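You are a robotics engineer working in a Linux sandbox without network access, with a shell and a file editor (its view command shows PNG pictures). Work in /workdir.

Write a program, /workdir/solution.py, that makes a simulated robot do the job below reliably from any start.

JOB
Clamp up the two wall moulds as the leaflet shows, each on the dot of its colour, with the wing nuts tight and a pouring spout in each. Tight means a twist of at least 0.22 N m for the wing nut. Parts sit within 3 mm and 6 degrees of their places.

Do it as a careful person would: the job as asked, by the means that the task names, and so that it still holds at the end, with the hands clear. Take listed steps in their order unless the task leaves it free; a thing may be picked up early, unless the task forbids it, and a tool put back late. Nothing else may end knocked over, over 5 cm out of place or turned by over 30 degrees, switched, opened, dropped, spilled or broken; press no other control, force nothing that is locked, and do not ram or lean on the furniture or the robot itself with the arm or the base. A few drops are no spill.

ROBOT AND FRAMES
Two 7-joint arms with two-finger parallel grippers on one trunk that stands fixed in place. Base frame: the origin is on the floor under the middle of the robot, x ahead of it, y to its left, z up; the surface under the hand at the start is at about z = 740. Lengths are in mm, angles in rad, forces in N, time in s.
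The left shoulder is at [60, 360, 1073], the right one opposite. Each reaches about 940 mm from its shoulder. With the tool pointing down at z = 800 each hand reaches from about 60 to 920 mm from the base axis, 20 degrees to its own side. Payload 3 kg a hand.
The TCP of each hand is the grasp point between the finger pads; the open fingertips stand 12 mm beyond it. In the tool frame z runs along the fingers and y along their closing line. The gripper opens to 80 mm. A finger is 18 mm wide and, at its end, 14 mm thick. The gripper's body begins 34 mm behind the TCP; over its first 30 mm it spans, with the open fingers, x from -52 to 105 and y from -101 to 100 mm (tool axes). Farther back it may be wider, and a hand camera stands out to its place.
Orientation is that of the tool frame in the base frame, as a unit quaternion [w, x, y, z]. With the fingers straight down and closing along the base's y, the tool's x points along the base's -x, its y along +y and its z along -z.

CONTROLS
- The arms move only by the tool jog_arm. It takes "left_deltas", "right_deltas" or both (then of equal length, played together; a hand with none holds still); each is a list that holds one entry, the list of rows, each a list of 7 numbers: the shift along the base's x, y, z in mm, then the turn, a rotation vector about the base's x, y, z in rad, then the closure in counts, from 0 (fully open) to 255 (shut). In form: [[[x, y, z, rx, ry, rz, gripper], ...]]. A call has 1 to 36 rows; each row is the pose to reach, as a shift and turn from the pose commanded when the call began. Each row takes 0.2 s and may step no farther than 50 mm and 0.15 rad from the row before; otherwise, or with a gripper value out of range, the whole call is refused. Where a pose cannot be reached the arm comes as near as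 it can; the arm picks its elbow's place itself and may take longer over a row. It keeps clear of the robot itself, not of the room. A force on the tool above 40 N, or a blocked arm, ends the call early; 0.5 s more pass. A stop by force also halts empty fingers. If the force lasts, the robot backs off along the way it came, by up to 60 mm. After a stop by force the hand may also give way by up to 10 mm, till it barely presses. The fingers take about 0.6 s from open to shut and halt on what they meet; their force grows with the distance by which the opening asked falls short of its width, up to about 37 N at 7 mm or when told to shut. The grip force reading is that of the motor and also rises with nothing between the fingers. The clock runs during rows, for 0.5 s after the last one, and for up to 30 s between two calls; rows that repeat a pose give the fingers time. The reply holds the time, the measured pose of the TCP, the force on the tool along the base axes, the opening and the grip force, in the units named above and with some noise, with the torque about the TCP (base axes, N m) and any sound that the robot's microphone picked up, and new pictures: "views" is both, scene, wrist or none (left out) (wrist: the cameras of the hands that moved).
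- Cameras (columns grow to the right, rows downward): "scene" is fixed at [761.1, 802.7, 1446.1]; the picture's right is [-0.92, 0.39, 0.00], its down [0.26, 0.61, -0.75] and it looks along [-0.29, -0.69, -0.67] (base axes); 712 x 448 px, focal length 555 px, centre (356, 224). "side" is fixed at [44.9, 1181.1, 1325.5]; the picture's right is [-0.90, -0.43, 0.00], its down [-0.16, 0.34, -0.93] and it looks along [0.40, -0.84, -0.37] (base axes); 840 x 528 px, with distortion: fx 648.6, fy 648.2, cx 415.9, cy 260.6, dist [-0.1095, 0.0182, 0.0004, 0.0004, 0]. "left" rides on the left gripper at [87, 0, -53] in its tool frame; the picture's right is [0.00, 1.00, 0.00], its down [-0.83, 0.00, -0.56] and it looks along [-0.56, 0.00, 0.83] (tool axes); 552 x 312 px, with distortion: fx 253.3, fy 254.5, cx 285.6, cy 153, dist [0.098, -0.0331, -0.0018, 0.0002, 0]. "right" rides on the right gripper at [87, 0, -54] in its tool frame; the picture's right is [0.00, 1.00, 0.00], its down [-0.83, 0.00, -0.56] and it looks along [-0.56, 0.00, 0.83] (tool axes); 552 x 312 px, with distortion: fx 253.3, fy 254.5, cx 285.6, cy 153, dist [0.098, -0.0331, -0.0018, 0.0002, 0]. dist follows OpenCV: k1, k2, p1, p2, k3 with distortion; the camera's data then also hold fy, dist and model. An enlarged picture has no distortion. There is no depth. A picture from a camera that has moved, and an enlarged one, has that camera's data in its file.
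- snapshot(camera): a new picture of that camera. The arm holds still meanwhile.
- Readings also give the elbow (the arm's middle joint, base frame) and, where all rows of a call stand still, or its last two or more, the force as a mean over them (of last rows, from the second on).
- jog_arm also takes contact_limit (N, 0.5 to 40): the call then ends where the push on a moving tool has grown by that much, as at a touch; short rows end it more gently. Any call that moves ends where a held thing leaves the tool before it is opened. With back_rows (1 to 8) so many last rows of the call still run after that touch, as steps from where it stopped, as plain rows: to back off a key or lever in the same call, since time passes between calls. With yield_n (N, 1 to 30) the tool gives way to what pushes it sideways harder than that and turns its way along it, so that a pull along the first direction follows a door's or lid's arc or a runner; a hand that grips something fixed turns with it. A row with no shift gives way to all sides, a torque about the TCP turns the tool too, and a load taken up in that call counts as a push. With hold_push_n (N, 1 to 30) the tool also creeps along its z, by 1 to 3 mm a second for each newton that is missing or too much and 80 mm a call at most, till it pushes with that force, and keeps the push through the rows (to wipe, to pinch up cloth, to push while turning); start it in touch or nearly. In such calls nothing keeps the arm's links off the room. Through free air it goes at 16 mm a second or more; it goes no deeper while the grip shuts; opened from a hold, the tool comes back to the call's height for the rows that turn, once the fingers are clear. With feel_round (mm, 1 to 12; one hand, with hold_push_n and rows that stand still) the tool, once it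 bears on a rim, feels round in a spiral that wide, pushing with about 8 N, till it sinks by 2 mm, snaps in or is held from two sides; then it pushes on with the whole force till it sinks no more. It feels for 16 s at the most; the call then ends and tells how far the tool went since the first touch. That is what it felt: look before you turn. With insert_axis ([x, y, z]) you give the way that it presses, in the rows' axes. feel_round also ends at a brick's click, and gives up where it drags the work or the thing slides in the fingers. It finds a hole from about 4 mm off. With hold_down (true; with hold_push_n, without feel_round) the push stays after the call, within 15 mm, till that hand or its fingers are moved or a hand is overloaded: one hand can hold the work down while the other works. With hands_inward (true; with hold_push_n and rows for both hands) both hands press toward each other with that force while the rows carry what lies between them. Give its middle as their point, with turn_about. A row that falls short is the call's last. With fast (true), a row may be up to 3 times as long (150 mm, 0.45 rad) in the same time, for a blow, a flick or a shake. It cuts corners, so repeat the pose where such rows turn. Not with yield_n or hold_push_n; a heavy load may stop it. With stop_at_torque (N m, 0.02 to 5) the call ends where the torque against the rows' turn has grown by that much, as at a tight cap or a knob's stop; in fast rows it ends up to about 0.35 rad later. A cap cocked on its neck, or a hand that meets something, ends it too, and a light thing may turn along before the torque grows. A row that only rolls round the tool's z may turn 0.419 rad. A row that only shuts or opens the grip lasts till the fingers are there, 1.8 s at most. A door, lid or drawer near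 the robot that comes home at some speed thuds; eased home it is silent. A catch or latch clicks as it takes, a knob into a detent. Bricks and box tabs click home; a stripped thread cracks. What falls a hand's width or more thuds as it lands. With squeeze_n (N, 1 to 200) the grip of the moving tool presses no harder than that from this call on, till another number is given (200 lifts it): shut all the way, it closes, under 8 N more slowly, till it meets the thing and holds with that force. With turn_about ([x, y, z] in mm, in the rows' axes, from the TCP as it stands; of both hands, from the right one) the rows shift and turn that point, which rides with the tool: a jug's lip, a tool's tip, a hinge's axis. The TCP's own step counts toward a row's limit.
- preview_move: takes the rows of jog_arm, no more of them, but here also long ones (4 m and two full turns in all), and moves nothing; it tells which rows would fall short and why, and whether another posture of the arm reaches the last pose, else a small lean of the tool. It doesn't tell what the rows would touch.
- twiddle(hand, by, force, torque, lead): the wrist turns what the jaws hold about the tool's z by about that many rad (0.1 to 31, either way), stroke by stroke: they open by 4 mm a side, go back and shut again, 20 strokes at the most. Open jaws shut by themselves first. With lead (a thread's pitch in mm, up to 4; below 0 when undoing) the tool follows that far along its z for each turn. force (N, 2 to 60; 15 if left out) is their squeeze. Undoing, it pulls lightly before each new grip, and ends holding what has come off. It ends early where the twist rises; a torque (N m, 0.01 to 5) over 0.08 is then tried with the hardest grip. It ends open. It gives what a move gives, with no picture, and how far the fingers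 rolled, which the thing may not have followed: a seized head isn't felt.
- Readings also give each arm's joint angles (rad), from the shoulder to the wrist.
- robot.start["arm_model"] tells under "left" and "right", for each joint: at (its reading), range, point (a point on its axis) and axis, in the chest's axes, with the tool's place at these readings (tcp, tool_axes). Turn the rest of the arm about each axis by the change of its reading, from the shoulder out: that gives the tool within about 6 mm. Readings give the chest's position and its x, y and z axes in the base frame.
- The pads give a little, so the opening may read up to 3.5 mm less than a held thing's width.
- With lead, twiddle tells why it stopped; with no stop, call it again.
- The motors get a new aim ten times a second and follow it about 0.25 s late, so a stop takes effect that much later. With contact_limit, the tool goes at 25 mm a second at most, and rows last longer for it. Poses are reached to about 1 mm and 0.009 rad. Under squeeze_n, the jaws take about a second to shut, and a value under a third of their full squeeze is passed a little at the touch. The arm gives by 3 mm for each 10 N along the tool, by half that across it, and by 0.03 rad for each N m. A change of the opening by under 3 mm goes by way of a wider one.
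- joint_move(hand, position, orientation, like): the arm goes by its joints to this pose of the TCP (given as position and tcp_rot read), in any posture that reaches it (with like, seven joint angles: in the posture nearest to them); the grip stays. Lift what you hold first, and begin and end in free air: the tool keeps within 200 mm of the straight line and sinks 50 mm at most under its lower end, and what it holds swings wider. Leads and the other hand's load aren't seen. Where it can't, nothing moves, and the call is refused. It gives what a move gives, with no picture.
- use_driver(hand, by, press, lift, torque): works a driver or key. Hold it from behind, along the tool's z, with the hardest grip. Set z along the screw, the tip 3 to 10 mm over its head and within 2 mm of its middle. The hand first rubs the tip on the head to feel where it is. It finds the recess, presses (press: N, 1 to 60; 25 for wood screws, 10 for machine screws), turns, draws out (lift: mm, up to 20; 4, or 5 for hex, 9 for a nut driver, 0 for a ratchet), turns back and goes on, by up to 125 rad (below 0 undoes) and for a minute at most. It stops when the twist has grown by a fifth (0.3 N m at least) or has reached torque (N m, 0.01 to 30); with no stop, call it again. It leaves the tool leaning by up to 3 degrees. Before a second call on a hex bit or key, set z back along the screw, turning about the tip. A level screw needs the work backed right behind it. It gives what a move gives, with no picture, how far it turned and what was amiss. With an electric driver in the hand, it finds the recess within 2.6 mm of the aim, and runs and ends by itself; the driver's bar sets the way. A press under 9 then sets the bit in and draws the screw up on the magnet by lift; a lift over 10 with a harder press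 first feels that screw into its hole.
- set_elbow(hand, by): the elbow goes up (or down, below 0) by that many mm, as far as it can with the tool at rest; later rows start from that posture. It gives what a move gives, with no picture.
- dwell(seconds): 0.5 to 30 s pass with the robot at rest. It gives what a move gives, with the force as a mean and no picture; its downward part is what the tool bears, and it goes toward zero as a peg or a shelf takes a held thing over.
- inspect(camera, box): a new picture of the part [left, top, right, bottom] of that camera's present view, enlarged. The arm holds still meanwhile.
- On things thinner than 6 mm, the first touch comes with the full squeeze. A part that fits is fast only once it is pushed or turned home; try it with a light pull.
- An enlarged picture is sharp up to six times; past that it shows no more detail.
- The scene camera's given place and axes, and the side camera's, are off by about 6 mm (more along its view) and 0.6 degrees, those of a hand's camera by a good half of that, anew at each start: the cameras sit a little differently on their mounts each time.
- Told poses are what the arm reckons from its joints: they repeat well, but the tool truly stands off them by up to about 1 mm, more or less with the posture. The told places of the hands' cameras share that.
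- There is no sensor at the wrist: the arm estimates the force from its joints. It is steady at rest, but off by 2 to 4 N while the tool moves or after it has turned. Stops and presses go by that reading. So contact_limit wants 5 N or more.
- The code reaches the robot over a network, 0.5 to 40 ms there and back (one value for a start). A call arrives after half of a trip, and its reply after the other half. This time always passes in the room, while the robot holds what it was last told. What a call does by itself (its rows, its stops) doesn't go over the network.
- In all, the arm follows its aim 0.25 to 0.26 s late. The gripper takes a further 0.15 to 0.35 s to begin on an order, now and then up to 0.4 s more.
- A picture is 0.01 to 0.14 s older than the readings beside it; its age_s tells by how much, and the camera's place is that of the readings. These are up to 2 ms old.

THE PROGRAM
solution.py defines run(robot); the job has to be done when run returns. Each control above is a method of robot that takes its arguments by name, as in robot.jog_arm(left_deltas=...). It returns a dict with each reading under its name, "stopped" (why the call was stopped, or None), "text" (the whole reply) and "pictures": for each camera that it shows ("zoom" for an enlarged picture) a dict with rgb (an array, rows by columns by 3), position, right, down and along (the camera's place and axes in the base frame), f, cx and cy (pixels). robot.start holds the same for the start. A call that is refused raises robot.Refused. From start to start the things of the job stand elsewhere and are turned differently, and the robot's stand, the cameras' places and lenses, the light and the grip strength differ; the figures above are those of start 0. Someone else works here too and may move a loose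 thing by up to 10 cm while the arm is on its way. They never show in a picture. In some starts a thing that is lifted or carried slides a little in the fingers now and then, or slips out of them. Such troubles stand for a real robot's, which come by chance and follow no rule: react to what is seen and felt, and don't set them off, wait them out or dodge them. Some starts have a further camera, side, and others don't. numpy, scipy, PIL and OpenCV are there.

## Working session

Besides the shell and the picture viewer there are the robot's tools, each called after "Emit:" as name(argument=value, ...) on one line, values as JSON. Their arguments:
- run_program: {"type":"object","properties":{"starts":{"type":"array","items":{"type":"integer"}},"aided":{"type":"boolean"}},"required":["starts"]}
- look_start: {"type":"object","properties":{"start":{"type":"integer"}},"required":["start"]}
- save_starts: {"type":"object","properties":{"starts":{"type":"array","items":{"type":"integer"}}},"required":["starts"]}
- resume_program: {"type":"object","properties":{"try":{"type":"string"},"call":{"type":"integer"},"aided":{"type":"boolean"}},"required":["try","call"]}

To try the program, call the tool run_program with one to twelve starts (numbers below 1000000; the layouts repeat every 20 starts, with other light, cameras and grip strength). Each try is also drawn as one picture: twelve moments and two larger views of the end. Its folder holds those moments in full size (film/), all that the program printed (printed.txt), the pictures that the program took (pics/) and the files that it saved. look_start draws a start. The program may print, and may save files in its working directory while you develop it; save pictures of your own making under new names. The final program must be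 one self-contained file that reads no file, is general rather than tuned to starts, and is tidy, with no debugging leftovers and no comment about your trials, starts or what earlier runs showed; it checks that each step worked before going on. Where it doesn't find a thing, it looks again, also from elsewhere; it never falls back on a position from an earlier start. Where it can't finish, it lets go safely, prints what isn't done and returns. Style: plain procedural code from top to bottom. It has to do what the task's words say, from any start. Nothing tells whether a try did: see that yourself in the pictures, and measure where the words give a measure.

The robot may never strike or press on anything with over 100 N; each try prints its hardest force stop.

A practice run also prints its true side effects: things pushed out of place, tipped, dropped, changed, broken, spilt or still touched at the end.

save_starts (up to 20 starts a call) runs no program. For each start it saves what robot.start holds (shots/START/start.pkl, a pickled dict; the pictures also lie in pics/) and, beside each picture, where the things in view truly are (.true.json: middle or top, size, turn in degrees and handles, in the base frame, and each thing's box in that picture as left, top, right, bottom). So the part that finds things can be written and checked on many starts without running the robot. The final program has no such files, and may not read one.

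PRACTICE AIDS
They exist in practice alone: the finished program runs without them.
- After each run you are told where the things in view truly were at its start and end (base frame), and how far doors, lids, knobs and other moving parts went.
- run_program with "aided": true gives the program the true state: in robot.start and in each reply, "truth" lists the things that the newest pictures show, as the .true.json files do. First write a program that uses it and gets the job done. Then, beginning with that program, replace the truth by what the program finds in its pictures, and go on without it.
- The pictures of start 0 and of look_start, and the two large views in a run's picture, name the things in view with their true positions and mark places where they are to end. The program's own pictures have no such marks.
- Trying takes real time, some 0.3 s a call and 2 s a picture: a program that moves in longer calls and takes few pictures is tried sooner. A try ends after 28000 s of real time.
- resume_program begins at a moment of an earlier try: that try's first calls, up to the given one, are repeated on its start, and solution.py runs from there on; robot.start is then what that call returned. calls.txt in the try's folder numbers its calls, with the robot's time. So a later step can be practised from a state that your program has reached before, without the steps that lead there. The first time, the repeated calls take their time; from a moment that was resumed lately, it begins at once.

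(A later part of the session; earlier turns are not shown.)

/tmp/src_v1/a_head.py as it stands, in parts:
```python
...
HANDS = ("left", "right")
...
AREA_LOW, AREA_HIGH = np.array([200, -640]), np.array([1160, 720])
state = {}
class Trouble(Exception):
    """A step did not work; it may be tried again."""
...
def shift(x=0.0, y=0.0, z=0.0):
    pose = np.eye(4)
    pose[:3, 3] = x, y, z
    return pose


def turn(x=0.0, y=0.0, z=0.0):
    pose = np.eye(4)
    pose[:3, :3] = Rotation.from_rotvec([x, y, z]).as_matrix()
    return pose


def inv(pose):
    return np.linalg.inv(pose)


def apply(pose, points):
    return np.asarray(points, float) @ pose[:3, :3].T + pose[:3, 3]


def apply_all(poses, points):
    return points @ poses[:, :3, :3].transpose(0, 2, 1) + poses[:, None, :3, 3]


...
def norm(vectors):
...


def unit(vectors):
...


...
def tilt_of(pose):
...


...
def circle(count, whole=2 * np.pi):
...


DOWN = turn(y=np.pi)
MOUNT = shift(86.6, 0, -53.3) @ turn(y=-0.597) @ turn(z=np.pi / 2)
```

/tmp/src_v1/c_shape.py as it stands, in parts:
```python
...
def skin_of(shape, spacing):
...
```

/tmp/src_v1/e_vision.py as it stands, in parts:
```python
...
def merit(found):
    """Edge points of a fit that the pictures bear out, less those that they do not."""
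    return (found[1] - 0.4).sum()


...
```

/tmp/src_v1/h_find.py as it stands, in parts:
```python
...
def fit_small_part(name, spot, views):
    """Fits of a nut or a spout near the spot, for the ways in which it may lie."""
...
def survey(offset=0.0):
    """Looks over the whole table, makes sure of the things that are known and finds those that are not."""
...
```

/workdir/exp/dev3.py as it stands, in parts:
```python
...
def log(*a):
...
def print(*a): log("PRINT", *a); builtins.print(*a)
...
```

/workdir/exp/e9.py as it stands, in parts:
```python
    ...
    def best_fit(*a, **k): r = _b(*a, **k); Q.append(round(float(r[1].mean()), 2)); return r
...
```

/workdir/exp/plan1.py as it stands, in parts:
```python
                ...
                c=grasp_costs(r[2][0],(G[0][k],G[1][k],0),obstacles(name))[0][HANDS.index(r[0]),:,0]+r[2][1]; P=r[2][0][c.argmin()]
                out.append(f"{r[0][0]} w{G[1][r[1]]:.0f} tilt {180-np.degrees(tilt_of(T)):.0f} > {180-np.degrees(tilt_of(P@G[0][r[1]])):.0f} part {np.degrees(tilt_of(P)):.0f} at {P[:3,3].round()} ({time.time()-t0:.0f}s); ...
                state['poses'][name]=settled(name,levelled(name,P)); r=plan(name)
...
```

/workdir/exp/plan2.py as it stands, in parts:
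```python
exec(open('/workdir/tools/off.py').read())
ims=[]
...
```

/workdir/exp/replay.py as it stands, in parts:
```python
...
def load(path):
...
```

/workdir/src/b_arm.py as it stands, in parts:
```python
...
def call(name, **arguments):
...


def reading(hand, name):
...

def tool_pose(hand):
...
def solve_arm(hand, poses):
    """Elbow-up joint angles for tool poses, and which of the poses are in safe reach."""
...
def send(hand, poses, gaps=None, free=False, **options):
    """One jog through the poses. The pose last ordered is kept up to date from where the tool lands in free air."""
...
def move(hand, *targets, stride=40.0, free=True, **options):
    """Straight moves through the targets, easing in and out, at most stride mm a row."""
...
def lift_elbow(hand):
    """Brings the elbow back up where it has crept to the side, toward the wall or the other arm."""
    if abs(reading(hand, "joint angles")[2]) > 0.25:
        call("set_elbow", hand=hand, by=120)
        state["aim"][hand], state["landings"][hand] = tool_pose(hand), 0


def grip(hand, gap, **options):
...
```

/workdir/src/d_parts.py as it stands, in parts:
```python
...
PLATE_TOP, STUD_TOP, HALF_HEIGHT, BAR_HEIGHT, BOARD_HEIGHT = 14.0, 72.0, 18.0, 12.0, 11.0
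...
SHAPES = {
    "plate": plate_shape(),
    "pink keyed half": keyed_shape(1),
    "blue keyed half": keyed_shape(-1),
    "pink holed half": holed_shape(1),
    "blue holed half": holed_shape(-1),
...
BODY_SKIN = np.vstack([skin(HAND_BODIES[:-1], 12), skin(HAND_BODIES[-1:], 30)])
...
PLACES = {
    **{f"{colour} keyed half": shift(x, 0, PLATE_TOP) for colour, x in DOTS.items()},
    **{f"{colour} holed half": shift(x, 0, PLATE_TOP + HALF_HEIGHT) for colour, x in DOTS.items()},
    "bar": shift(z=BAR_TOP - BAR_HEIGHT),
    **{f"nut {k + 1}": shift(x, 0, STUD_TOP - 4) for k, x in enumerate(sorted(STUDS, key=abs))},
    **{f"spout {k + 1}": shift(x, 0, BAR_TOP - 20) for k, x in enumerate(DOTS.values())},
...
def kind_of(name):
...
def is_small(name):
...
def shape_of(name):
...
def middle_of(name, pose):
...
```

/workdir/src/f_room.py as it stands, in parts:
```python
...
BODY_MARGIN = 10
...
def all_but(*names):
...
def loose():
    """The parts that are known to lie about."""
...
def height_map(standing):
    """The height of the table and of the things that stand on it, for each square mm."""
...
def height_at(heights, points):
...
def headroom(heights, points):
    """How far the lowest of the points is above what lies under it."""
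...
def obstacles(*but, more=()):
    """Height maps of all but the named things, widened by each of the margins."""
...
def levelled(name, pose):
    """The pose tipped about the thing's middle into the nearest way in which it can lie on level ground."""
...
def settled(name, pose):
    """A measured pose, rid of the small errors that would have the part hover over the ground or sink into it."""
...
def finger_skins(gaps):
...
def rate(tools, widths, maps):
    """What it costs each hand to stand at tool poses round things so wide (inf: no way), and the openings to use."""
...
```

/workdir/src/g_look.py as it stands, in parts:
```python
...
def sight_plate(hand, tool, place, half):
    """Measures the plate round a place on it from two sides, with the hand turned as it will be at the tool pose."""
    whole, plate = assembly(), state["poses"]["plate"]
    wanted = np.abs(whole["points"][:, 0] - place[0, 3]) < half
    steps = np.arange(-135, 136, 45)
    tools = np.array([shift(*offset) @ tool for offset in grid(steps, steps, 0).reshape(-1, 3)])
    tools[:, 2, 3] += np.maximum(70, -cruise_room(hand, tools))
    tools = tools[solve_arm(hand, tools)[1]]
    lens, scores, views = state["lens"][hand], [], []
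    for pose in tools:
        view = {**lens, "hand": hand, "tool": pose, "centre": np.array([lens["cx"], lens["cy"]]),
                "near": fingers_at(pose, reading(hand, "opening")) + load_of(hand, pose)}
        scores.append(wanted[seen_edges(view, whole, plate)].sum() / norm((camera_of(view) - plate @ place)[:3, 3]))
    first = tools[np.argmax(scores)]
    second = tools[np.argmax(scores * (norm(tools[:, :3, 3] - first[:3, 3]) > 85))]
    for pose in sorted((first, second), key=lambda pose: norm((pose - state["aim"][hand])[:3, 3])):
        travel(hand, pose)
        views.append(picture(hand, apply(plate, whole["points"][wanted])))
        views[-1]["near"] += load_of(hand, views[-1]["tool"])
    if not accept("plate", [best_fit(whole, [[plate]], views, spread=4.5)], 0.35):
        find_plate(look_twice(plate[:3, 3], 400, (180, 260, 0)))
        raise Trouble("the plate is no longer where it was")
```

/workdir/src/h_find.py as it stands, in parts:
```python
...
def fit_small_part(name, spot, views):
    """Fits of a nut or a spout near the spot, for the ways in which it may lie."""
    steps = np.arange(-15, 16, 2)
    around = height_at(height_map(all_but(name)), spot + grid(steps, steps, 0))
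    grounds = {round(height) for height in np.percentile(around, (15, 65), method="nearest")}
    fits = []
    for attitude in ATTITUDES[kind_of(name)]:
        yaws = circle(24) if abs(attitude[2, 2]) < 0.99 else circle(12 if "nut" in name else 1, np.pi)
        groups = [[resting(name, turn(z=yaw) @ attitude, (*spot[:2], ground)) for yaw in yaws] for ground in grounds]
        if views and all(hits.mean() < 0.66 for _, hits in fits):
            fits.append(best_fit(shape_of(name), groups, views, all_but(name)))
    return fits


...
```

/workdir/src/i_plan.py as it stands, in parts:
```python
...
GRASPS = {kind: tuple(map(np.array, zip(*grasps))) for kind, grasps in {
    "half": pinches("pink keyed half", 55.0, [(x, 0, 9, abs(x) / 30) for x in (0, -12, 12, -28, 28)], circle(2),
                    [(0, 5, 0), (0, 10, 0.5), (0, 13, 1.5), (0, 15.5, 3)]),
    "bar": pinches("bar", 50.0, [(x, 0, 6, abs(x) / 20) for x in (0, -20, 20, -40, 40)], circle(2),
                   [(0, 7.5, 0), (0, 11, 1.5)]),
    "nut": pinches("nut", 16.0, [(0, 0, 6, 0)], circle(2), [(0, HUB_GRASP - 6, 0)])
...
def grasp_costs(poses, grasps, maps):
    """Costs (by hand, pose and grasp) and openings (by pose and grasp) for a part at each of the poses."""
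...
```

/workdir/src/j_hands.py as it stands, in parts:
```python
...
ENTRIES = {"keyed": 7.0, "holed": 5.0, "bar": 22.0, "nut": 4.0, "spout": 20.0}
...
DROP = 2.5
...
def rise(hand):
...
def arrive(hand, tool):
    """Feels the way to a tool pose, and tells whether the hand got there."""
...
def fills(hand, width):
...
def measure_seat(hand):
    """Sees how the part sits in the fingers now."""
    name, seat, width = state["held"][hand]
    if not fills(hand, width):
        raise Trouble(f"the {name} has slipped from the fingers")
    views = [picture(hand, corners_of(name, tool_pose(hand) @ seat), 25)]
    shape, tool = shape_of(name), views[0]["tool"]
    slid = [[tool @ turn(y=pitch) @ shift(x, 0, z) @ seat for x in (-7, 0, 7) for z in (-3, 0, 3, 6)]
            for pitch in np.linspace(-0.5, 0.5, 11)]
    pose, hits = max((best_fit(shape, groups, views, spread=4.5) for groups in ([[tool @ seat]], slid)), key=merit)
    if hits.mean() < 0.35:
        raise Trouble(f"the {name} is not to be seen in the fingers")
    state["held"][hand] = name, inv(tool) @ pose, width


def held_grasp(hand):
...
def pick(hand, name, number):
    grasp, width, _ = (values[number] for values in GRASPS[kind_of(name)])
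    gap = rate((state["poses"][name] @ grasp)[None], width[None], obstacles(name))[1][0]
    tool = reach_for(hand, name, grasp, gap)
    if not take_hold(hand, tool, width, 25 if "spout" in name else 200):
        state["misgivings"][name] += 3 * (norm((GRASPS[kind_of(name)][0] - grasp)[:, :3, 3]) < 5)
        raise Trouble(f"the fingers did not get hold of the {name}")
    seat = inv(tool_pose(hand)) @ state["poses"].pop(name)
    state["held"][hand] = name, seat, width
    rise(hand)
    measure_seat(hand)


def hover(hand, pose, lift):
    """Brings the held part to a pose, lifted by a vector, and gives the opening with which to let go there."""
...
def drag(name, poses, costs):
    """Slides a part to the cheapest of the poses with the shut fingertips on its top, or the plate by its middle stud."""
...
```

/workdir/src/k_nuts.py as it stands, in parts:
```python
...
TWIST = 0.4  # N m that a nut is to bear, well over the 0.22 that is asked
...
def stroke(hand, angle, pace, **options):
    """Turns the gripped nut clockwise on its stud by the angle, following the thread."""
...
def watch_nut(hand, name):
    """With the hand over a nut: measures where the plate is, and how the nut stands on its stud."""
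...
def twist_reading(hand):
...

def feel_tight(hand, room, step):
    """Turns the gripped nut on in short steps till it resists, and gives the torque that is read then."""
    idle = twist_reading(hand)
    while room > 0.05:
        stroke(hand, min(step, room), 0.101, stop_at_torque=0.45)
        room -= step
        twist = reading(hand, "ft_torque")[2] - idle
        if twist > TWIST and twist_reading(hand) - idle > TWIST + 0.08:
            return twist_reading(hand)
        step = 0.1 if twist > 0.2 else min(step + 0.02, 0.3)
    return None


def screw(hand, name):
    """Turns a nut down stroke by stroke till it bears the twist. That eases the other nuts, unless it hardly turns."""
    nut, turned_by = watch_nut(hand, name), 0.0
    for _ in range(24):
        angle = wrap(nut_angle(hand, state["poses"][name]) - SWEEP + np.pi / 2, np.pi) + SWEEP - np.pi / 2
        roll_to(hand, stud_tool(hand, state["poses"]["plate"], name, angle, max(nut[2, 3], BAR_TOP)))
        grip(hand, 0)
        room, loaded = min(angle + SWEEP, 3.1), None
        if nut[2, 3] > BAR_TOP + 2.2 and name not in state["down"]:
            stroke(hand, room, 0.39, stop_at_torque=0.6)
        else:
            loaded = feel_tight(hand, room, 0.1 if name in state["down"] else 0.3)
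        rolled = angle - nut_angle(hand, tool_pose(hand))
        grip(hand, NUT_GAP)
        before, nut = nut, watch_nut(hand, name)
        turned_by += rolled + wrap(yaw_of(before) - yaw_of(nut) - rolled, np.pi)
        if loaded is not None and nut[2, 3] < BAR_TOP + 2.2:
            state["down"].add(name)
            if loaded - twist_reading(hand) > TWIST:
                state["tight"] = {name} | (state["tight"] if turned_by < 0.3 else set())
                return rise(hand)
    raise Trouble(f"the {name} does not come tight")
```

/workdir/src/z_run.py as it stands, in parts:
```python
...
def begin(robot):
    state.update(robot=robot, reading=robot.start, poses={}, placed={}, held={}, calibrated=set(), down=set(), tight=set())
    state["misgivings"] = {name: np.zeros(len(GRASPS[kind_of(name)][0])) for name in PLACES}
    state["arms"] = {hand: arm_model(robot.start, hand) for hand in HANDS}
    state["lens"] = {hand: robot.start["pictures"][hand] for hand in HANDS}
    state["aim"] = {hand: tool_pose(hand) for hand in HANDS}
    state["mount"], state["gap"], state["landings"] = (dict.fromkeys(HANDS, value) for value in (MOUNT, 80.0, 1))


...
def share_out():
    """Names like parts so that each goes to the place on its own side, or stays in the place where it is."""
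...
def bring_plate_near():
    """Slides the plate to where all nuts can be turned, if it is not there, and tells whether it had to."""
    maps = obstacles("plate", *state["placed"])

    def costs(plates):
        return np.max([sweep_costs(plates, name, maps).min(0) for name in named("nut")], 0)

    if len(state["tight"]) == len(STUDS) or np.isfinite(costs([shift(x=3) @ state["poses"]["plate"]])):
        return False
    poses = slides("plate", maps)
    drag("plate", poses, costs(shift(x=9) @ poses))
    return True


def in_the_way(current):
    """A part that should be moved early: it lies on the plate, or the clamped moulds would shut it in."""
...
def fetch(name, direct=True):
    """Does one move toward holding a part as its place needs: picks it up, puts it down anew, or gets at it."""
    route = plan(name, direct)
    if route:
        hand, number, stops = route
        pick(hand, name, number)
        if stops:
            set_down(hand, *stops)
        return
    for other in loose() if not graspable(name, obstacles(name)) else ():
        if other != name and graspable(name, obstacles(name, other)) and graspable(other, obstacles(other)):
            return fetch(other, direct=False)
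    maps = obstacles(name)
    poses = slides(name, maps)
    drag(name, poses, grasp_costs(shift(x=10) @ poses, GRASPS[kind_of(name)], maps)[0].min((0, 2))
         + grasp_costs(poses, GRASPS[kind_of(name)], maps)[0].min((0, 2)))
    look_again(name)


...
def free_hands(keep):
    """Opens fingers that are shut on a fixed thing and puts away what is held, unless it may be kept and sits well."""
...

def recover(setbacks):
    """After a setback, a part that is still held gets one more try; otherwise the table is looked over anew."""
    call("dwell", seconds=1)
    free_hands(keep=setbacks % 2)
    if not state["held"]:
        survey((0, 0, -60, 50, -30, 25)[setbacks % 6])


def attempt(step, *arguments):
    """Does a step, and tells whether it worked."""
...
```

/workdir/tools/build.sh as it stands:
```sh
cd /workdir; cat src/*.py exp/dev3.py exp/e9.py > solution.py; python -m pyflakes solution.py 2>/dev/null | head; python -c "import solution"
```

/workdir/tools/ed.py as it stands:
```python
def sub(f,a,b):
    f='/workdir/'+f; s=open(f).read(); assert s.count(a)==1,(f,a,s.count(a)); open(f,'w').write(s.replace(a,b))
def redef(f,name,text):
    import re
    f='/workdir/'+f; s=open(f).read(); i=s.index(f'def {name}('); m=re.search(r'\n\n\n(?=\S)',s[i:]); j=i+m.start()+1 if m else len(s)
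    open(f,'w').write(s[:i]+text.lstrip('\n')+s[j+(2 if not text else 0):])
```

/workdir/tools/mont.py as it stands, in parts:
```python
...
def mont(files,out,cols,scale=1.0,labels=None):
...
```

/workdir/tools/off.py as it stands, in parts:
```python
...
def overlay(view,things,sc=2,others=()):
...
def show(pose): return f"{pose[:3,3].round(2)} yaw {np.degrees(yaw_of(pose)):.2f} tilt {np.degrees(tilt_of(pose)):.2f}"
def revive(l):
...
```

View /workdir/view/a.png

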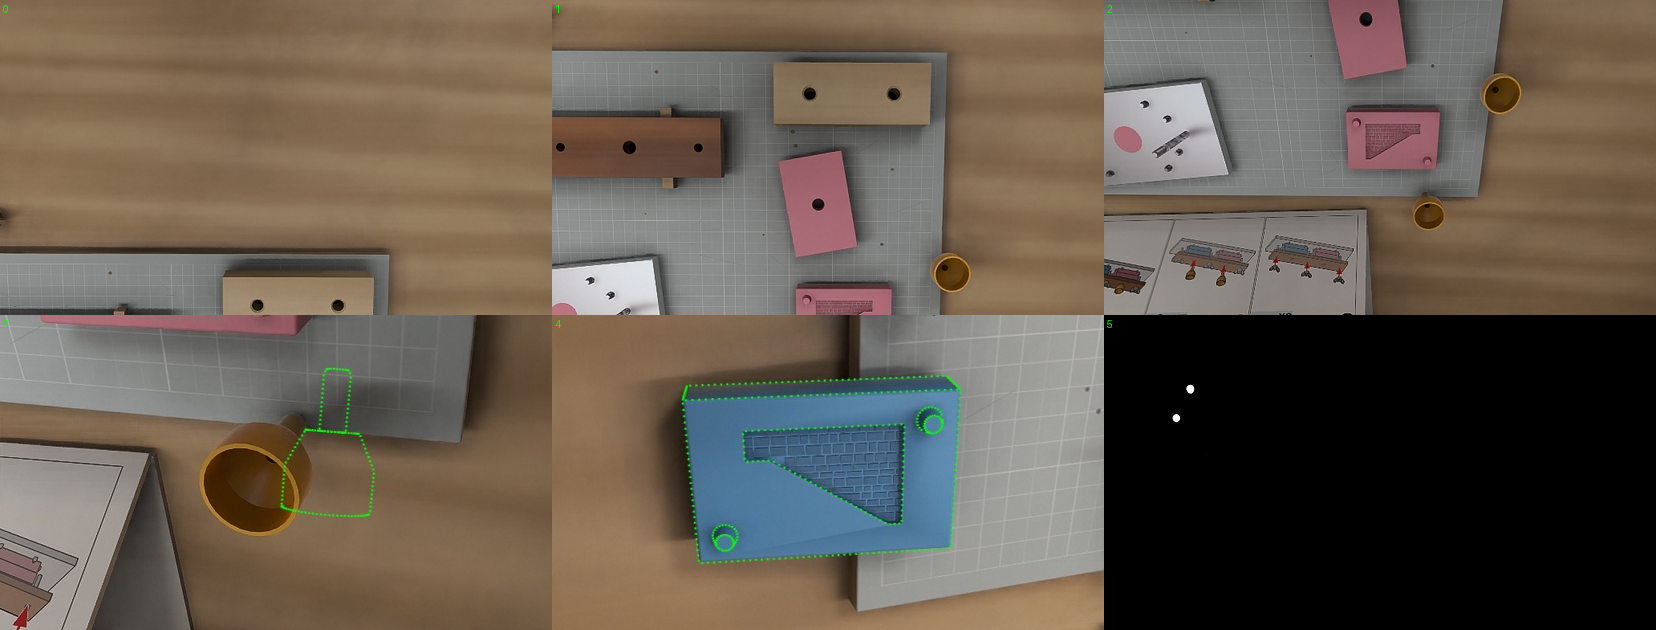

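```bash
cd /workdir; cp -r src /tmp/src_v2; cat > /tmp/e.py <<'E'
exec(open('/workdir/tools/ed.py').read())
sub('src/h_find.py','(15, 65), method','(15, 65, 88), method')
sub('src/b_arm.py','[2]) > 0.25:','[2]) > 0.33:')
# sight_plate: views from far apart directions
sub('src/g_look.py','''    first = tools[np.argmax(scores)]
    second = tools[np.argmax(scores * (norm(tools[:, :3, 3] - first[:3, 3]) > 85))]
''','''    rays = unit((tools @ MOUNT - plate @ place)[:, :3, 3])
    first, second = (tools[np.argmax(scores * apart)] for apart in (1, norm(np.cross(rays, rays[np.argmax(scores)]))))
''')
sub('src/g_look.py','spread=4.5)], 0.35):','spread=4.5)], 0.24):')
# seat
sub('src/j_hands.py','''    pose, hits = max((best_fit(shape, groups, views, spread=4.5) for groups in ([[tool @ seat]], slid)), key=merit)
''','''    same, other = (best_fit(shape, groups, views, spread=4.5) for groups in ([[tool @ seat]], slid))
    pose, hits = other if merit(other) > merit(same) and other[1].mean() > same[1].mean() + 0.05 else same
''')
sub('src/j_hands.py','''    shape, tool = shape_of(name), views[0]["tool"]
''','''    shape, tool = shape_of(name), views[0]["tool"]
    if not is_small(name):  # the flat pads keep flat sides from rolling
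        shape = {**shape, "freedom": np.array([1, 1, 1, 1e-3, 1, 1])}
        seat = seat @ turn(x=np.arcsin(seat[1, 2]) * np.sign(seat[1, 1]))
''')
redef('src/j_hands.py','put_in','''
def sink(hand, home, axis):
    """Lowers the held part along an axis, feeling round for the way where it catches. Tells whether it gets home."""
    def short():
        return (tool_pose(hand) - home)[:3, 3] @ axis

    for count in range(4):
        if count:
            send(hand, [state["aim"][hand]] * 3, hold_push_n=8, feel_round=3.5, insert_axis=(-axis).tolist())
        touched = feel(hand, shift(*-(short() + 6) * axis) @ state["aim"][hand])
        if short() < 1.5 or not fills(hand, state["held"][hand][2]):
            return touched and short() > -4.5 and fills(hand, state["held"][hand][2])
    return False


def put_in(hand, goal):
    """Puts the held part into its place on the plate, and gives the opening to let go with."""
    name = state["held"][hand][0]
    for yaw in (0, 0.007, -0.007):
        sight_plate(hand, state["poses"]["plate"] @ goal @ inv(state["held"][hand][1]), goal, 150 if name == "bar" else 70)
        place = state["poses"]["plate"] @ goal @ turn(z=yaw)
        gap = hover(hand, place, next(depth + 5 for word, depth in ENTRIES.items() if word in name) * place[:3, 2])
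        start = state["aim"][hand]
        if sink(hand, place @ inv(state["held"][hand][1]), place[:3, 2]):
            return gap
        move(hand, shift(z=(start - state["aim"][hand])[2, 3]) @ state["aim"][hand], stride=6)
    raise Trouble(f"the {name} does not go into its place")
''')
redef('src/j_hands.py','drag','''
# ---------------------------------------------------------------- sliding what cannot be lifted

LEANS = np.array([turn(z=yaw) @ turn(y=pitch) @ DOWN for yaw in circle(24) for pitch in np.linspace(-0.9, 0.9, 13)])


def round_stud(name, ahead):
    """Tool poses round the plate's middle stud, and the room that they need."""
    tools = shift(*apply(state["poses"][name], [0, 0, STUD_TOP + 4 if "bar" in state["placed"] else 62])) @ LEANS
    return tools, obstacles(name, *state["placed"])


def behind(name, ahead):
    """Tool poses with the shut fingertips just behind a part and in line with its middle, and the room that they need."""
    pose, axes = state["poses"][name], turn(z=np.arctan2(ahead[1], ahead[0]))
    frame = shift(*middle_of(name, pose)[:2]) @ axes
    part = apply(inv(frame) @ pose, skin_of(shape_of(name), 3))
    rear = part[(np.abs(part[:, 1]) < 15) & (part[:, 0] < 0)]
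    tools = []
    for lean, tip in itertools.product(LEANS, part[:, 2].min() + np.array([5, 14])):
        fingers = apply(lean, finger_skins(0)[0])
        lift = tip - fingers[:, 2].min()
        fingers = fingers[fingers[:, 2] + lift < rear[:, 2].max()]
        if tip < rear[:, 2].max() - 5:
            x, y, _ = fingers[fingers[:, 0] > fingers[:, 0].max() - 1.5].mean(0)
            tools.append(frame @ shift(rear[:, 0].min() - RUN_UP - x, -y, lift) @ lean)
    return np.array(tools), obstacles(name)


def slide(name, ends, costs):
    """Slides a thing to the cheapest of the poses: the plate by its middle stud, a part by a push from the side."""
    pose, whole = state["poses"][name], name == "plate"
    ways = np.array([middle_of(name, end) - middle_of(name, pose) for end in ends]) * [1, 1, 0]
    costs, free, choices = costs + norm(ways) / 30, obstacles(name, *state["placed"] if whole else ()), []
    for k in np.argsort(costs)[:14]:
        tools, maps = (round_stud if whole else behind)(name, ways[k])
        way, widths = ways[k] + (0 if whole else RUN_UP) * unit(ways[k]), np.zeros(len(tools))
        total = costs[k] + rate(tools, widths, maps)[0]
        total += sum(rate(shift(*way * part) @ tools, widths, free)[0] for part in (0.33, 0.67, 1)) / 3
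        hand, number = np.unravel_index(total.argmin(), total.shape)
        choices.append((total.min(), HANDS[hand], inv(pose) @ tools[number], way, ends[k]))
    cost, hand, grasp, way, end = min(choices, key=lambda choice: choice[0])
    if np.isinf(cost):
        raise Trouble(f"the {name} cannot be got at")
    tool = reach_for(hand, name, grasp, 24 if whole else 0)
    if not (take_hold(hand, tool, 6) if whole else arrive(hand, tool)):
        raise Trouble(f"the fingers did not get at the {name}")
    feel(hand, shift(*way) @ state["aim"][hand], 25 if whole else 10, 3)
    if whole:
        grip(hand, 24)
    else:
        move(hand, shift(*-4 * unit(way)) @ state["aim"][hand], free=False)
    rise(hand)
    state["poses"][name] = end
''')
sub('src/j_hands.py','LEANS = np','RUN_UP = 8.0\nLEANS = np')
redef('src/i_plan.py','slides','''
def slides(name, maps, borne):
    """Poses to which a thing can be slid in a straight line: along an edge, or till this share of it is on level ground."""
    pose = state["poses"][name]
    level, lowest = levelled(name, pose), cv2.erode(maps[0], np.ones((3, 3)))
    points, poses = apply(level, skin_of(shape_of(name), 5)), []
    for angle in circle(24):
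        offsets = np.outer(np.arange(0, 160, 5), turn(z=angle)[:3, 0])
        ground = height_at(lowest, points + offsets[:, None])
        blocked = np.cumsum(np.diff(ground.max(1)) > 2)
        for k in (k for k in (3, 4, 5, 6, 8, 10, 13, 18, 24, 30) if not blocked[k]):
            if (ground[k] > ground[k].max() - 2).mean() >= borne:
                poses.append(shift(*offsets[k]) @ shift(z=ground[k].max() - points[:, 2].min()) @ level)
            elif borne < 1 and (np.abs(ground[k] - ground[0]) < 2).mean() > 0.95:
                poses.append(shift(*offsets[k]) @ pose)
    if not poses:
        raise Trouble(f"the {name} is hemmed in")
    return np.array(poses)
''')
sub('src/z_run.py','''    poses = slides("plate", maps)
    drag("plate", poses''','''    poses = slides("plate", maps, 1)
    slide("plate", poses''')
sub('src/z_run.py','''    poses = slides(name, maps)
    drag(name, poses, grasp_costs(shift(x=10) @ poses, GRASPS[kind_of(name)], maps)[0].min((0, 2))
         + grasp_costs(poses, GRASPS[kind_of(name)], maps)[0].min((0, 2)))
''','''    poses = slides(name, maps, 0.65)
    costs = sum(grasp_costs(shift(x) @ poses, GRASPS[kind_of(name)], maps)[0].min((0, 2)) for x in (0, 10))
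    x, y, _ = unit((inv(state["poses"][name]) @ poses)[:, :3, 3]).T
    slide(name, poses, np.minimum(costs, 20 + norm(poses[:, :2, 3] - [560, 0]) / 8) + 8 * np.abs(x * y))
''')
# nuts
redef('src/k_nuts.py','feel_tight','''
def feel_tight(hand, room, stride, limit):
    """Turns the gripped nut on in short steps till the torque reads the limit or stays high, and gives that reading."""
    strained = 0
    while room > 0.05:
        step = min(0.1 if strained else stride, room)
        stroke(hand, step, 0.12, stop_at_torque=1.0)
        room -= step
        if strained or reading(hand, "ft_torque")[2] > 0.25:
            twist = twist_reading(hand)
            strained = strained + 1 if twist > 0.27 else 0
            if twist > limit or strained > 8:
                return twist
    return None
''')
sub('src/k_nuts.py','nut, turned_by = watch_nut(hand, name), 0.0','nut, turned_by, limit = watch_nut(hand, name), 0.0, TWIST + 0.17')
sub('src/k_nuts.py','feel_tight(hand, room, 0.1 if name in state["down"] else 0.3)','feel_tight(hand, room, 0.15 if name in state["down"] else 0.35, limit)')
sub('src/k_nuts.py','''                return rise(hand)
''','''                return rise(hand)
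            limit = min(limit + 0.08, 2 * TWIST)
''')
# recover
redef('src/z_run.py','recover','''
def recover(setbacks):
    """After a setback, a part that is still held gets two more tries; otherwise the table is looked over anew."""
    call("dwell", seconds=1)
    state["tries"] += 1
    free_hands(keep=state["tries"] < 3)
    if not state["held"]:
        survey((0, 0, -60, 50, -30, 25)[setbacks % 6])
''')
sub('src/z_run.py','''calibrated=set(), down=set(), tight=set())
''','''tries=0)
    state.update(calibrated=set(), down=set(), tight=set())
''')
sub('src/j_hands.py','''    state["held"][hand] = name, seat, width
    rise''','''    state["held"][hand], state["tries"] = (name, seat, width), 0
    rise''')
sub('exp/e9.py',' drag ',' slide ')
E
python /tmp/e.py; sh tools/build.sh
cat > exp/plan3.py <<'E'
import time
exec(open('/workdir/tools/off.py').read())
out=[]
def reach_for(hand,name,grasp,gap):
    T=state['poses'][name]@grasp; state['aim'][hand]=T; out.append(f"[SLIDE {name} {hand[0]} at {T[:3,3].round()} z {T[:3,2].round(2)} y {T[:3,1].round(2)}"); return T
def feel(hand,T,*a): out.append(f"by {(T-state['aim'][hand])[:2,3].round()}]")
take_hold=arrive=grip=move=rise=look_again=lambda *a,**k: True
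def pick(hand,name,n):
    G=GRASPS[kind_of(name)]; state['held'][hand]=name,inv(G[0][n]),G[1][n]; global T0; T0=state['poses'].pop(name)@G[0][n]
def set_down(hand,poses,onward):
    c=grasp_costs(shift(z=DROP)@poses,held_grasp(hand),obstacles())[0][HANDS.index(hand),:,0]+onward; P=poses[c.argmin()]; name,_,w=state['held'].pop(hand)
    out.append(f"[{name} {hand[0]} w{w:.0f} tilt {180-np.degrees(tilt_of(T0)):.0f} > part {np.degrees(tilt_of(P)):.0f}]")
    state['poses'][name]=settled(name,levelled(name,P))
for s in map(int,sys.argv[1:]):
    D=pickle.load(open(f'runs/{"015" if s<12 else "020"}_start{s}/log.pkl','rb')); state.clear(); state.update(D['state']); out.clear(); t0=time.time()
    state.update(misgivings={n:0 for n in PLACES},down=set(),tight=set())
    for name in loose(): state['poses'][name]=settled(name,state['poses'][name])
    try: bring_plate_near()
    except Trouble as e: out.append(f"!!{e}")
    for name in loose():
        share_out()
        for it in range(8):
            try:
                other=in_the_way(name); fetch(other or name,direct=other is None)
            except Trouble as e: out.append(f"!!{e}"); break
            if state['held']: break
        else: out.append('!!LOOP')
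        state['held']={}
        state['placed'][name]=PLACES[name]@shift(z=-6*('nut' in name)); state['poses'][name]=state['poses']['plate']@state['placed'][name]
    print(s,f'{time.time()-t0:.0f}s',*out,flush=True)
E
(python exp/plan3.py 2 7 9 8 0 1 3 4 5 6 > /tmp/p1.txt 2>&1 &  python exp/plan3.py 12 13 14 15 16 17 18 19 10 11 > /tmp/p2.txt 2>&1; wait); cat /tmp/p1.txt /tmp/p2.txt
```

```text
Still running in the background as job /tmp/bash_jobs.1000/c7867b378fb0 (pid 4893).
```

```bash
cat /tmp/p1.txt /tmp/p2.txt; env | grep -i thread; top -bn1 | head -12
```

```text
2 36s [SLIDE pink keyed half l at [871. 360. 769.] z [ 0.15 -0.26 -0.96] y [ 0.87  0.5  -0.  ] by [-33.   0.]] [blue keyed half r w55 tilt 0 > part 0] [nut 3 r w16 tilt 0 > part 0]
12 24s [SLIDE plate l at [796.  25. 813.] z [ 0.13 -0.07 -0.99] y [0.5  0.87 0.  ] by [-22.  12.]] [nut 3 r w36 tilt 0 > part 0]
13 324s [SLIDE plate l at [794.  46. 813.] z [ 0.13 -0.07 -0.99] y [ 0.5   0.87 -0.  ] by [-13.   8.]] [SLIDE blue keyed half r at [ 919. -219.  772.] z [ 0.55 -0.15 -0.83] y [-0.26 -0.97  0.  ] by [-58.   0.]] [nut 1 r w16 tilt 0 > part 0] [SLIDE nut 2 r at [ 918. -173.  772.] z [ 0.55  0.15 -0.83] y [ 0.26 -0.97 -0.  ] by [-12.  20.]] [SLIDE nut 2 r at [ 895. -102.  781.] z [ 0.55  0.15 -0.83] y [ 0.26 -0.97  0.  ] by [  0. -23.]] [SLIDE nut 2 r at [ 895. -117.  781.] z [ 0.55  0.15 -0.83] y [ 0.26 -0.97 -0.  ] by [  0. -23.]] [SLIDE nut 2 r at [ 895. -132.  781.] z [ 0.55  0.15 -0.83] y [ 0.26 -0.97  0.  ] by [ -0. -23.]] [SLIDE nut 2 r at [ 887. -210.  771.] z [ 0.42  0.11 -0.9 ] y [-0.26  0.97  0.  ] by [-0. 23.]] [SLIDE nut 2 r at [ 895. -132.  781.] z [ 0.55  0.15 -0.83] y [ 0.26 -0.97  0.  ] by [  0. -23.]] [SLIDE nut 2 r at [ 887. -210.  771.] z [ 0.42  0.11 -0.9 ] y [-0.26  0.97  0.  ]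 by [ 0. 23.]] [SLIDE nut 2 r at [ 895. -132.  781.] z [ 0.55  0.15 -0.83] y [ 0.26 -0.97  0.  ] by [  0. -23.]] !!LOOP
14 17s [nut 2 r w36 tilt 0 > part 0]
15 19s [nut 1 r w16 tilt 0 > part 0] [nut 3 r w16 tilt 15 > part 0]
16 15s [blue keyed half r w55 tilt 9 > part 0]
17 13s [nut 2 r w36 tilt 15 > part 0]
18 11s
19 15s [pink keyed half l w55 tilt 9 > part 0] [blue keyed half r w55 tilt 0 > part 0]
10 16s [nut 1 r w36 tilt 15 > part 0] [nut 2 r w36 tilt 0 > part 0]
11 8s
top - 04:40:59 up  4:29,  0 users,  load average: 1.27, 1.53, 1.03
Tasks: 84 total, 2 running, 82 sleep, 0 d-sleep, 0 stopped, 0 zombie
%Cpu(s): 36.6 us, 14.6 sy,  0.0 ni, 48.8 id,  0.0 wa,  0.0 hi,  0.0 si,  0.0 st 
MiB Mem :   3984.7 total,   2902.7 free,    883.6 used,    433.9 buff/cache     
MiB Swap:      0.0 total,      0.0 free,      0.0 used.   3101.1 avail Mem 

  PID USER      PR  NI    VIRT    RES    SHR S  %CPU  %MEM     TIME+ COMMAND
 4907 agent     20   0  973296 564880  50740 R  94.3  13.8   9:46.97 python3.13
    1 root      10 -10   66196  13808   9920 S   0.0   0.3   1:07.50 process_a+
    2 root      20   0       0      0      0 S   0.0   0.0   0:00.01 kthreadd
    3 root      20   0       0      0      0 S   0.0   0.0   0:00.00 pool_work+
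    4 root       0 -20       0      0      0 I   0.0   0.0   0:00.00 kworker/R+
```

```bash
cd /workdir; kill -- -$(cat /tmp/bash_jobs.1000/c7867b378fb0/pid); cat > exp/plan2.py <<'E'
exec(open('/workdir/tools/off.py').read())
ims=[]
for a in sys.argv[1:]:
    s,x,y=map(int,a.split(':'))
    D=pickle.load(open(f'runs/{"015" if s<12 else "020"}_start{s}/log.pkl','rb')); state.clear(); state.update(D['state'])
    name=min(loose(),key=lambda n:norm(state['poses'][n][:2,3]-[x,y])); P=settled(name,state['poses'][name])
    maps=obstacles(name); G=GRASPS[kind_of(name)]; T=P@G[0]; hand='left' if y>0 else 'right'
    print(a,name,show(P)); print(state['arms'][hand]['limits'].T)
    body=apply_all(T,BODY_SKIN); b=headroom(maps[BODY_MARGIN],body); f=headroom(maps[1],apply_all(T,finger_skins(G[1]+2)))
    d=unit((state['arms'][hand]['points'][0]-P[:3,3])*[1,1,0])
    need=np.array([solve_arm(hand,shift(*d*k)@T)[1] for k in range(-20,200,2)]); need=np.where(need.any(0),need.argmax(0)*2-20,999)
    o=np.flatnonzero((T[:,2,2]<-.35)&(abs(T[:,2,1])<.5)&(f>-2))
    for i in sorted(o,key=lambda i:max(need[i],0)+max(3-b[i],0))[:10]: print(f'  w{G[1][i]:.0f} z {T[i,:3,2].round(2)} x {T[i,:3,0].round(1)} tcp {T[i,:3,3].round()} body {b[i]:.1f} finger {f[i]:.1f} need {need[i]}')
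    H=height_map(all_but()); c=(P[:2,3]-AREA_LOW).astype(int)
    w=np.pad(H,200,mode='edge')[c[0]+0:c[0]+340,c[1]+30:c[1]+370][::-1,::-1]
    ims.append(Image.fromarray(cv2.applyColorMap((np.sqrt((w-740).clip(0,150)/150)*255).astype(np.uint8),cv2.COLORMAP_TURBO)[...,::-1]))
mont(ims,'view/a.png',6,1,sys.argv[1:])
E
python exp/plan2.py 13:904:-146 7:880:303 13:871:-230
```

```text
13:904:-146 nut 3 [ 903.24 -145.23  762.12] yaw 4.80 tilt 179.39
[[-2.712 -1.578 -2.712  0.74  -2.712  0.25  -3.498]
 [ 2.712  1.578  2.712  2.887  2.712  2.974  1.927]]
  w16 z [ 0.27  0.02 -0.96] x [-1.  -0.1 -0.3] tcp [ 901. -145.  765.] body 20.5 finger -0.9 need 30
  w16 z [ 0.27  0.02 -0.96] x [1.  0.1 0.3] tcp [ 901. -145.  765.] body -12.7 finger -0.9 need 30
  w16 z [ 0.01 -0.01 -1.  ] x [-1.  -0.1 -0. ] tcp [ 903. -145.  765.] body 6.0 finger 1.5 need 76
  w16 z [ 0.01 -0.01 -1.  ] x [1.  0.1 0. ] tcp [ 903. -145.  765.] body -71.2 finger 1.5 need 76
  w16 z [-0.25 -0.03 -0.97] x [-1.  -0.1  0.3] tcp [ 906. -145.  765.] body -70.6 finger 1.0 need 132
  w16 z [-0.25 -0.03 -0.97] x [ 1.   0.1 -0.3] tcp [ 906. -145.  765.] body -134.7 finger 1.2 need 132
  w16 z [-0.49 -0.05 -0.87] x [-0.9 -0.1  0.5] tcp [ 908. -145.  764.] body -144.3 finger -0.6 need 192
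  w16 z [-0.49 -0.05 -0.87] x [ 0.9  0.1 -0.5] tcp [ 908. -145.  764.] body -184.5 finger -0.7 need 192
  w16 z [-0.7  -0.06 -0.71] x [-0.7 -0.1  0.7] tcp [ 910. -145.  763.] body -207.2 finger -1.1 need 999
  w16 z [-0.7  -0.06 -0.71] x [ 0.7  0.1 -0.7] tcp [ 910. -145.  763.] body -218.4 finger -1.4 need 999
7:880:303 pink keyed half [879.91 303.42 751.  ] yaw -80.41 tilt 0.00
[[-2.712 -1.578 -2.712  0.74  -2.712  0.25  -3.498]
 [ 2.712  1.578  2.712  2.887  2.712  2.974  1.927]]
  w55 z [ 0.08 -0.49 -0.87] x [-0.1  0.9 -0.5] tcp [877. 322. 771.] body 19.9 finger 4.7 need 14
  w55 z [ 0.08 -0.49 -0.87] x [-0.1  0.9 -0.5] tcp [877. 323. 773.] body 22.0 finger 6.8 need 14
  w55 z [ 0.08 -0.49 -0.87] x [ 0.1 -0.9  0.5] tcp [877. 322. 771.] body 19.9 finger 4.7 need 14
  w55 z [ 0.08 -0.49 -0.87] x [ 0.1 -0.9  0.5] tcp [877. 323. 773.] body 22.0 finger 6.8 need 14
  w55 z [ 0.08 -0.49 -0.87] x [-0.1  0.9 -0.5] tcp [874. 336. 769.] body 17.3 finger 2.1 need 14
  w55 z [ 0.08 -0.49 -0.87] x [-0.1  0.9 -0.5] tcp [874. 337. 771.] body 19.9 finger 4.7 need 14
  w55 z [ 0.08 -0.49 -0.87] x [-0.1  0.9 -0.5] tcp [874. 339. 773.] body 22.0 finger 6.8 need 14
  w55 z [ 0.04 -0.26 -0.97] x [-0.2  1.  -0.3] tcp [875. 334. 773.] body 29.4 finger 7.1 need 14
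  w55 z [ 0.04 -0.26 -0.97] x [-0.2  1.  -0.3] tcp [875. 335. 775.] body 31.9 finger 9.5 need 14
  w55 z [ 0.04 -0.26 -0.97] x [ 0.2 -1.   0.3] tcp [875. 334. 773.] body 29.4 finger 7.1 need 14
13:871:-230 blue keyed half [ 870.56 -229.38  751.  ] yaw 95.87 tilt 0.00
[[-2.712 -1.578 -2.712  0.74  -2.712  0.25  -3.498]
 [ 2.712  1.578  2.712  2.887  2.712  2.974  1.927]]
  w55 z [-0.  0. -1.] x [ 0.1 -1.  -0. ] tcp [ 871. -229.  776.] body 56.5 finger 12.1 need 26
  w55 z [-0.03  0.26 -0.97] x [ 0.1 -1.  -0.3] tcp [ 871. -233.  775.] body 49.4 finger 9.5 need 26
  w55 z [-0.  0. -1.] x [-0.1  1.   0. ] tcp [ 871. -229.  776.] body 56.5 finger 12.1 need 26
  w55 z [-0.03  0.26 -0.97] x [-0.1  1.   0.3] tcp [ 871. -233.  775.] body 49.4 finger 9.5 need 26
  w55 z [-0.  0. -1.] x [ 0.1 -1.  -0. ] tcp [ 872. -241.  773.] body 54.0 finger 9.6 need 26
  w55 z [-0.  0. -1.] x [ 0.1 -1.  -0. ] tcp [ 872. -241.  776.] body 56.5 finger 12.1 need 26
  w55 z [-0.  0. -1.] x [-0.1  1.   0. ] tcp [ 872. -241.  773.] body 54.0 finger 9.6 need 26
  w55 z [-0.  0. -1.] x [-0.1  1.   0. ] tcp [ 872. -241.  776.] body 56.5 finger 12.1 need 26
  w55 z [-0.03  0.26 -0.97] x [ 0.1 -1.  -0.3] tcp [ 870. -221.  775.] body 49.4 finger 9.5 need 26
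  w55 z [-0.03  0.26 -0.97] x [-0.1  1.   0.3] tcp [ 870. -221.  775.] body 49.4 finger 9.5 need 26
```

View /workdir/view/a.png

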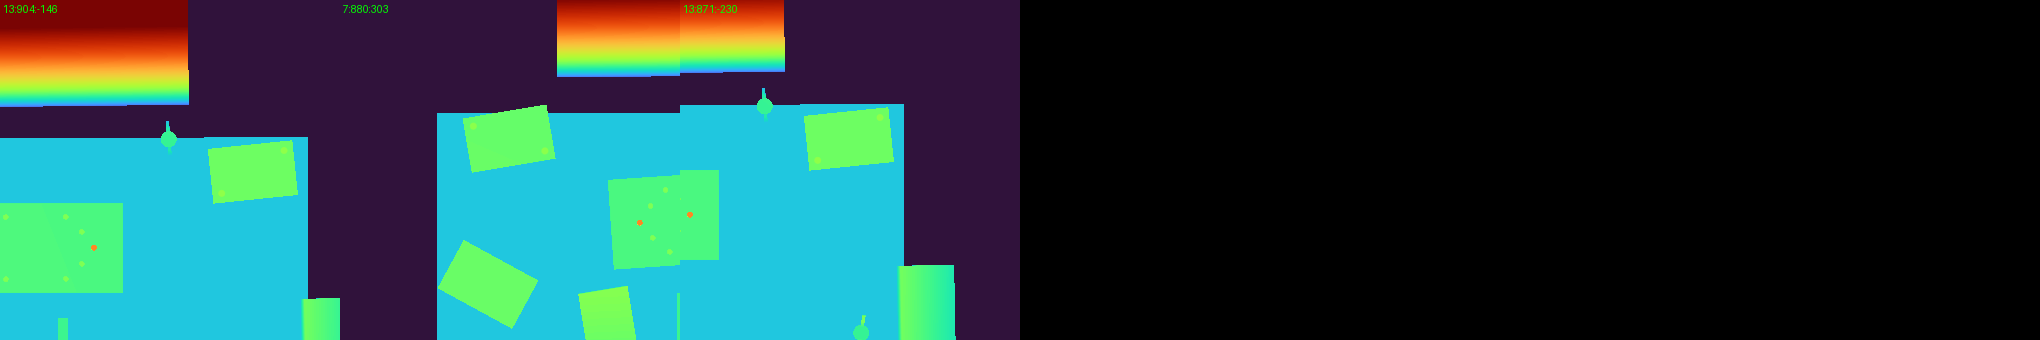

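```bash
cd /workdir; grep -h "accept find_\(small\|flat\)\|REJECT" runs/020_start1*/dev.txt | awk '{for(i=1;i<=NF;i++) if($i=="q"){split($(i+1),a,"/"); if(a[1]<0.68) print}}' | cut -c1-170; ls runs/020_start13/o*nut*; cat > /tmp/a.py <<'E'
exec(open('/workdir/tools/off.py').read())
D=pickle.load(open('runs/020_start13/log.pkl','rb')); state.update(D['state'])
V=[revive(x) for x in D['log'] if x['tag']=='find_small_parts' and x['c'][0]>880]; print([v['c'] for v in V])
P=state['poses'].pop('nut 3')
F=fit_small_part('nut 3',V[0]['c']*[1,1,0],V[:2])
for f in F: print(show(f[0]),f[1].mean(),len(f[1]))
mont([overlay(v,[(SHAPES['nut'],p)],1) for p in (P,max(F,key=merit)[0]) for v in V[:2]],'view/a.png',2,1)
E
python /tmp/a.py
```

```text
[72 120.6 146] accept find_flat_parts blue keyed half [ 793.  -248.   747.8] yaw -89.5 tilt 11.2 q 0.53/780 ERR [-0.1 -0.2 -0.9] -0.5 0.2
[87 143.4 175] REJECT find_small_parts spout 1 [835.2 384.1 742.3] yaw 90.4 tilt 64.2 q 0.29/207 ERR [  2.9  14.2 -21.7] -35.6 64.2
[75 126.9 157] accept find_flat_parts blue keyed half [ 870.5 -229.4  750.4] yaw 95.9 tilt 0.2 q 0.63/775 ERR [-0.4  0.6 -0.1] -0.1 0.2
[112 185.0 230] REJECT find_small_parts nut 3 [ 577.9 -289.5  735.5] yaw 37.8 tilt 2.7 q 0.31/189 ERR [ 1.2  1.9 -4.5] 1.8 2.7
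[117 196.4 246] accept find_small_parts nut 3 [ 903.2 -145.2  762.1] yaw 4.8 tilt 179.4 q 0.53/369 ERR [-0.7  0.7 -8.9] 81.8 179.4
[68 110.6 142] accept find_flat_parts pink keyed half [784.7 325.5 750.1] yaw -120.7 tilt 0.8 q 0.67/725 ERR [-1.1  0.4 -0.4] -0.7 0.8
runs/020_start13/o0101_nut_1.jpg
runs/020_start13/o0107_nut_2.jpg
runs/020_start13/o0112_nut_3.jpg
runs/020_start13/o0117_nut_3.jpg
[array([ 912., -144.,  765.]), array([ 912., -144.,  765.])]
[ 903.47 -145.28  751.09] yaw 102.48 tilt 1.03 0.7793240556660039 503
```

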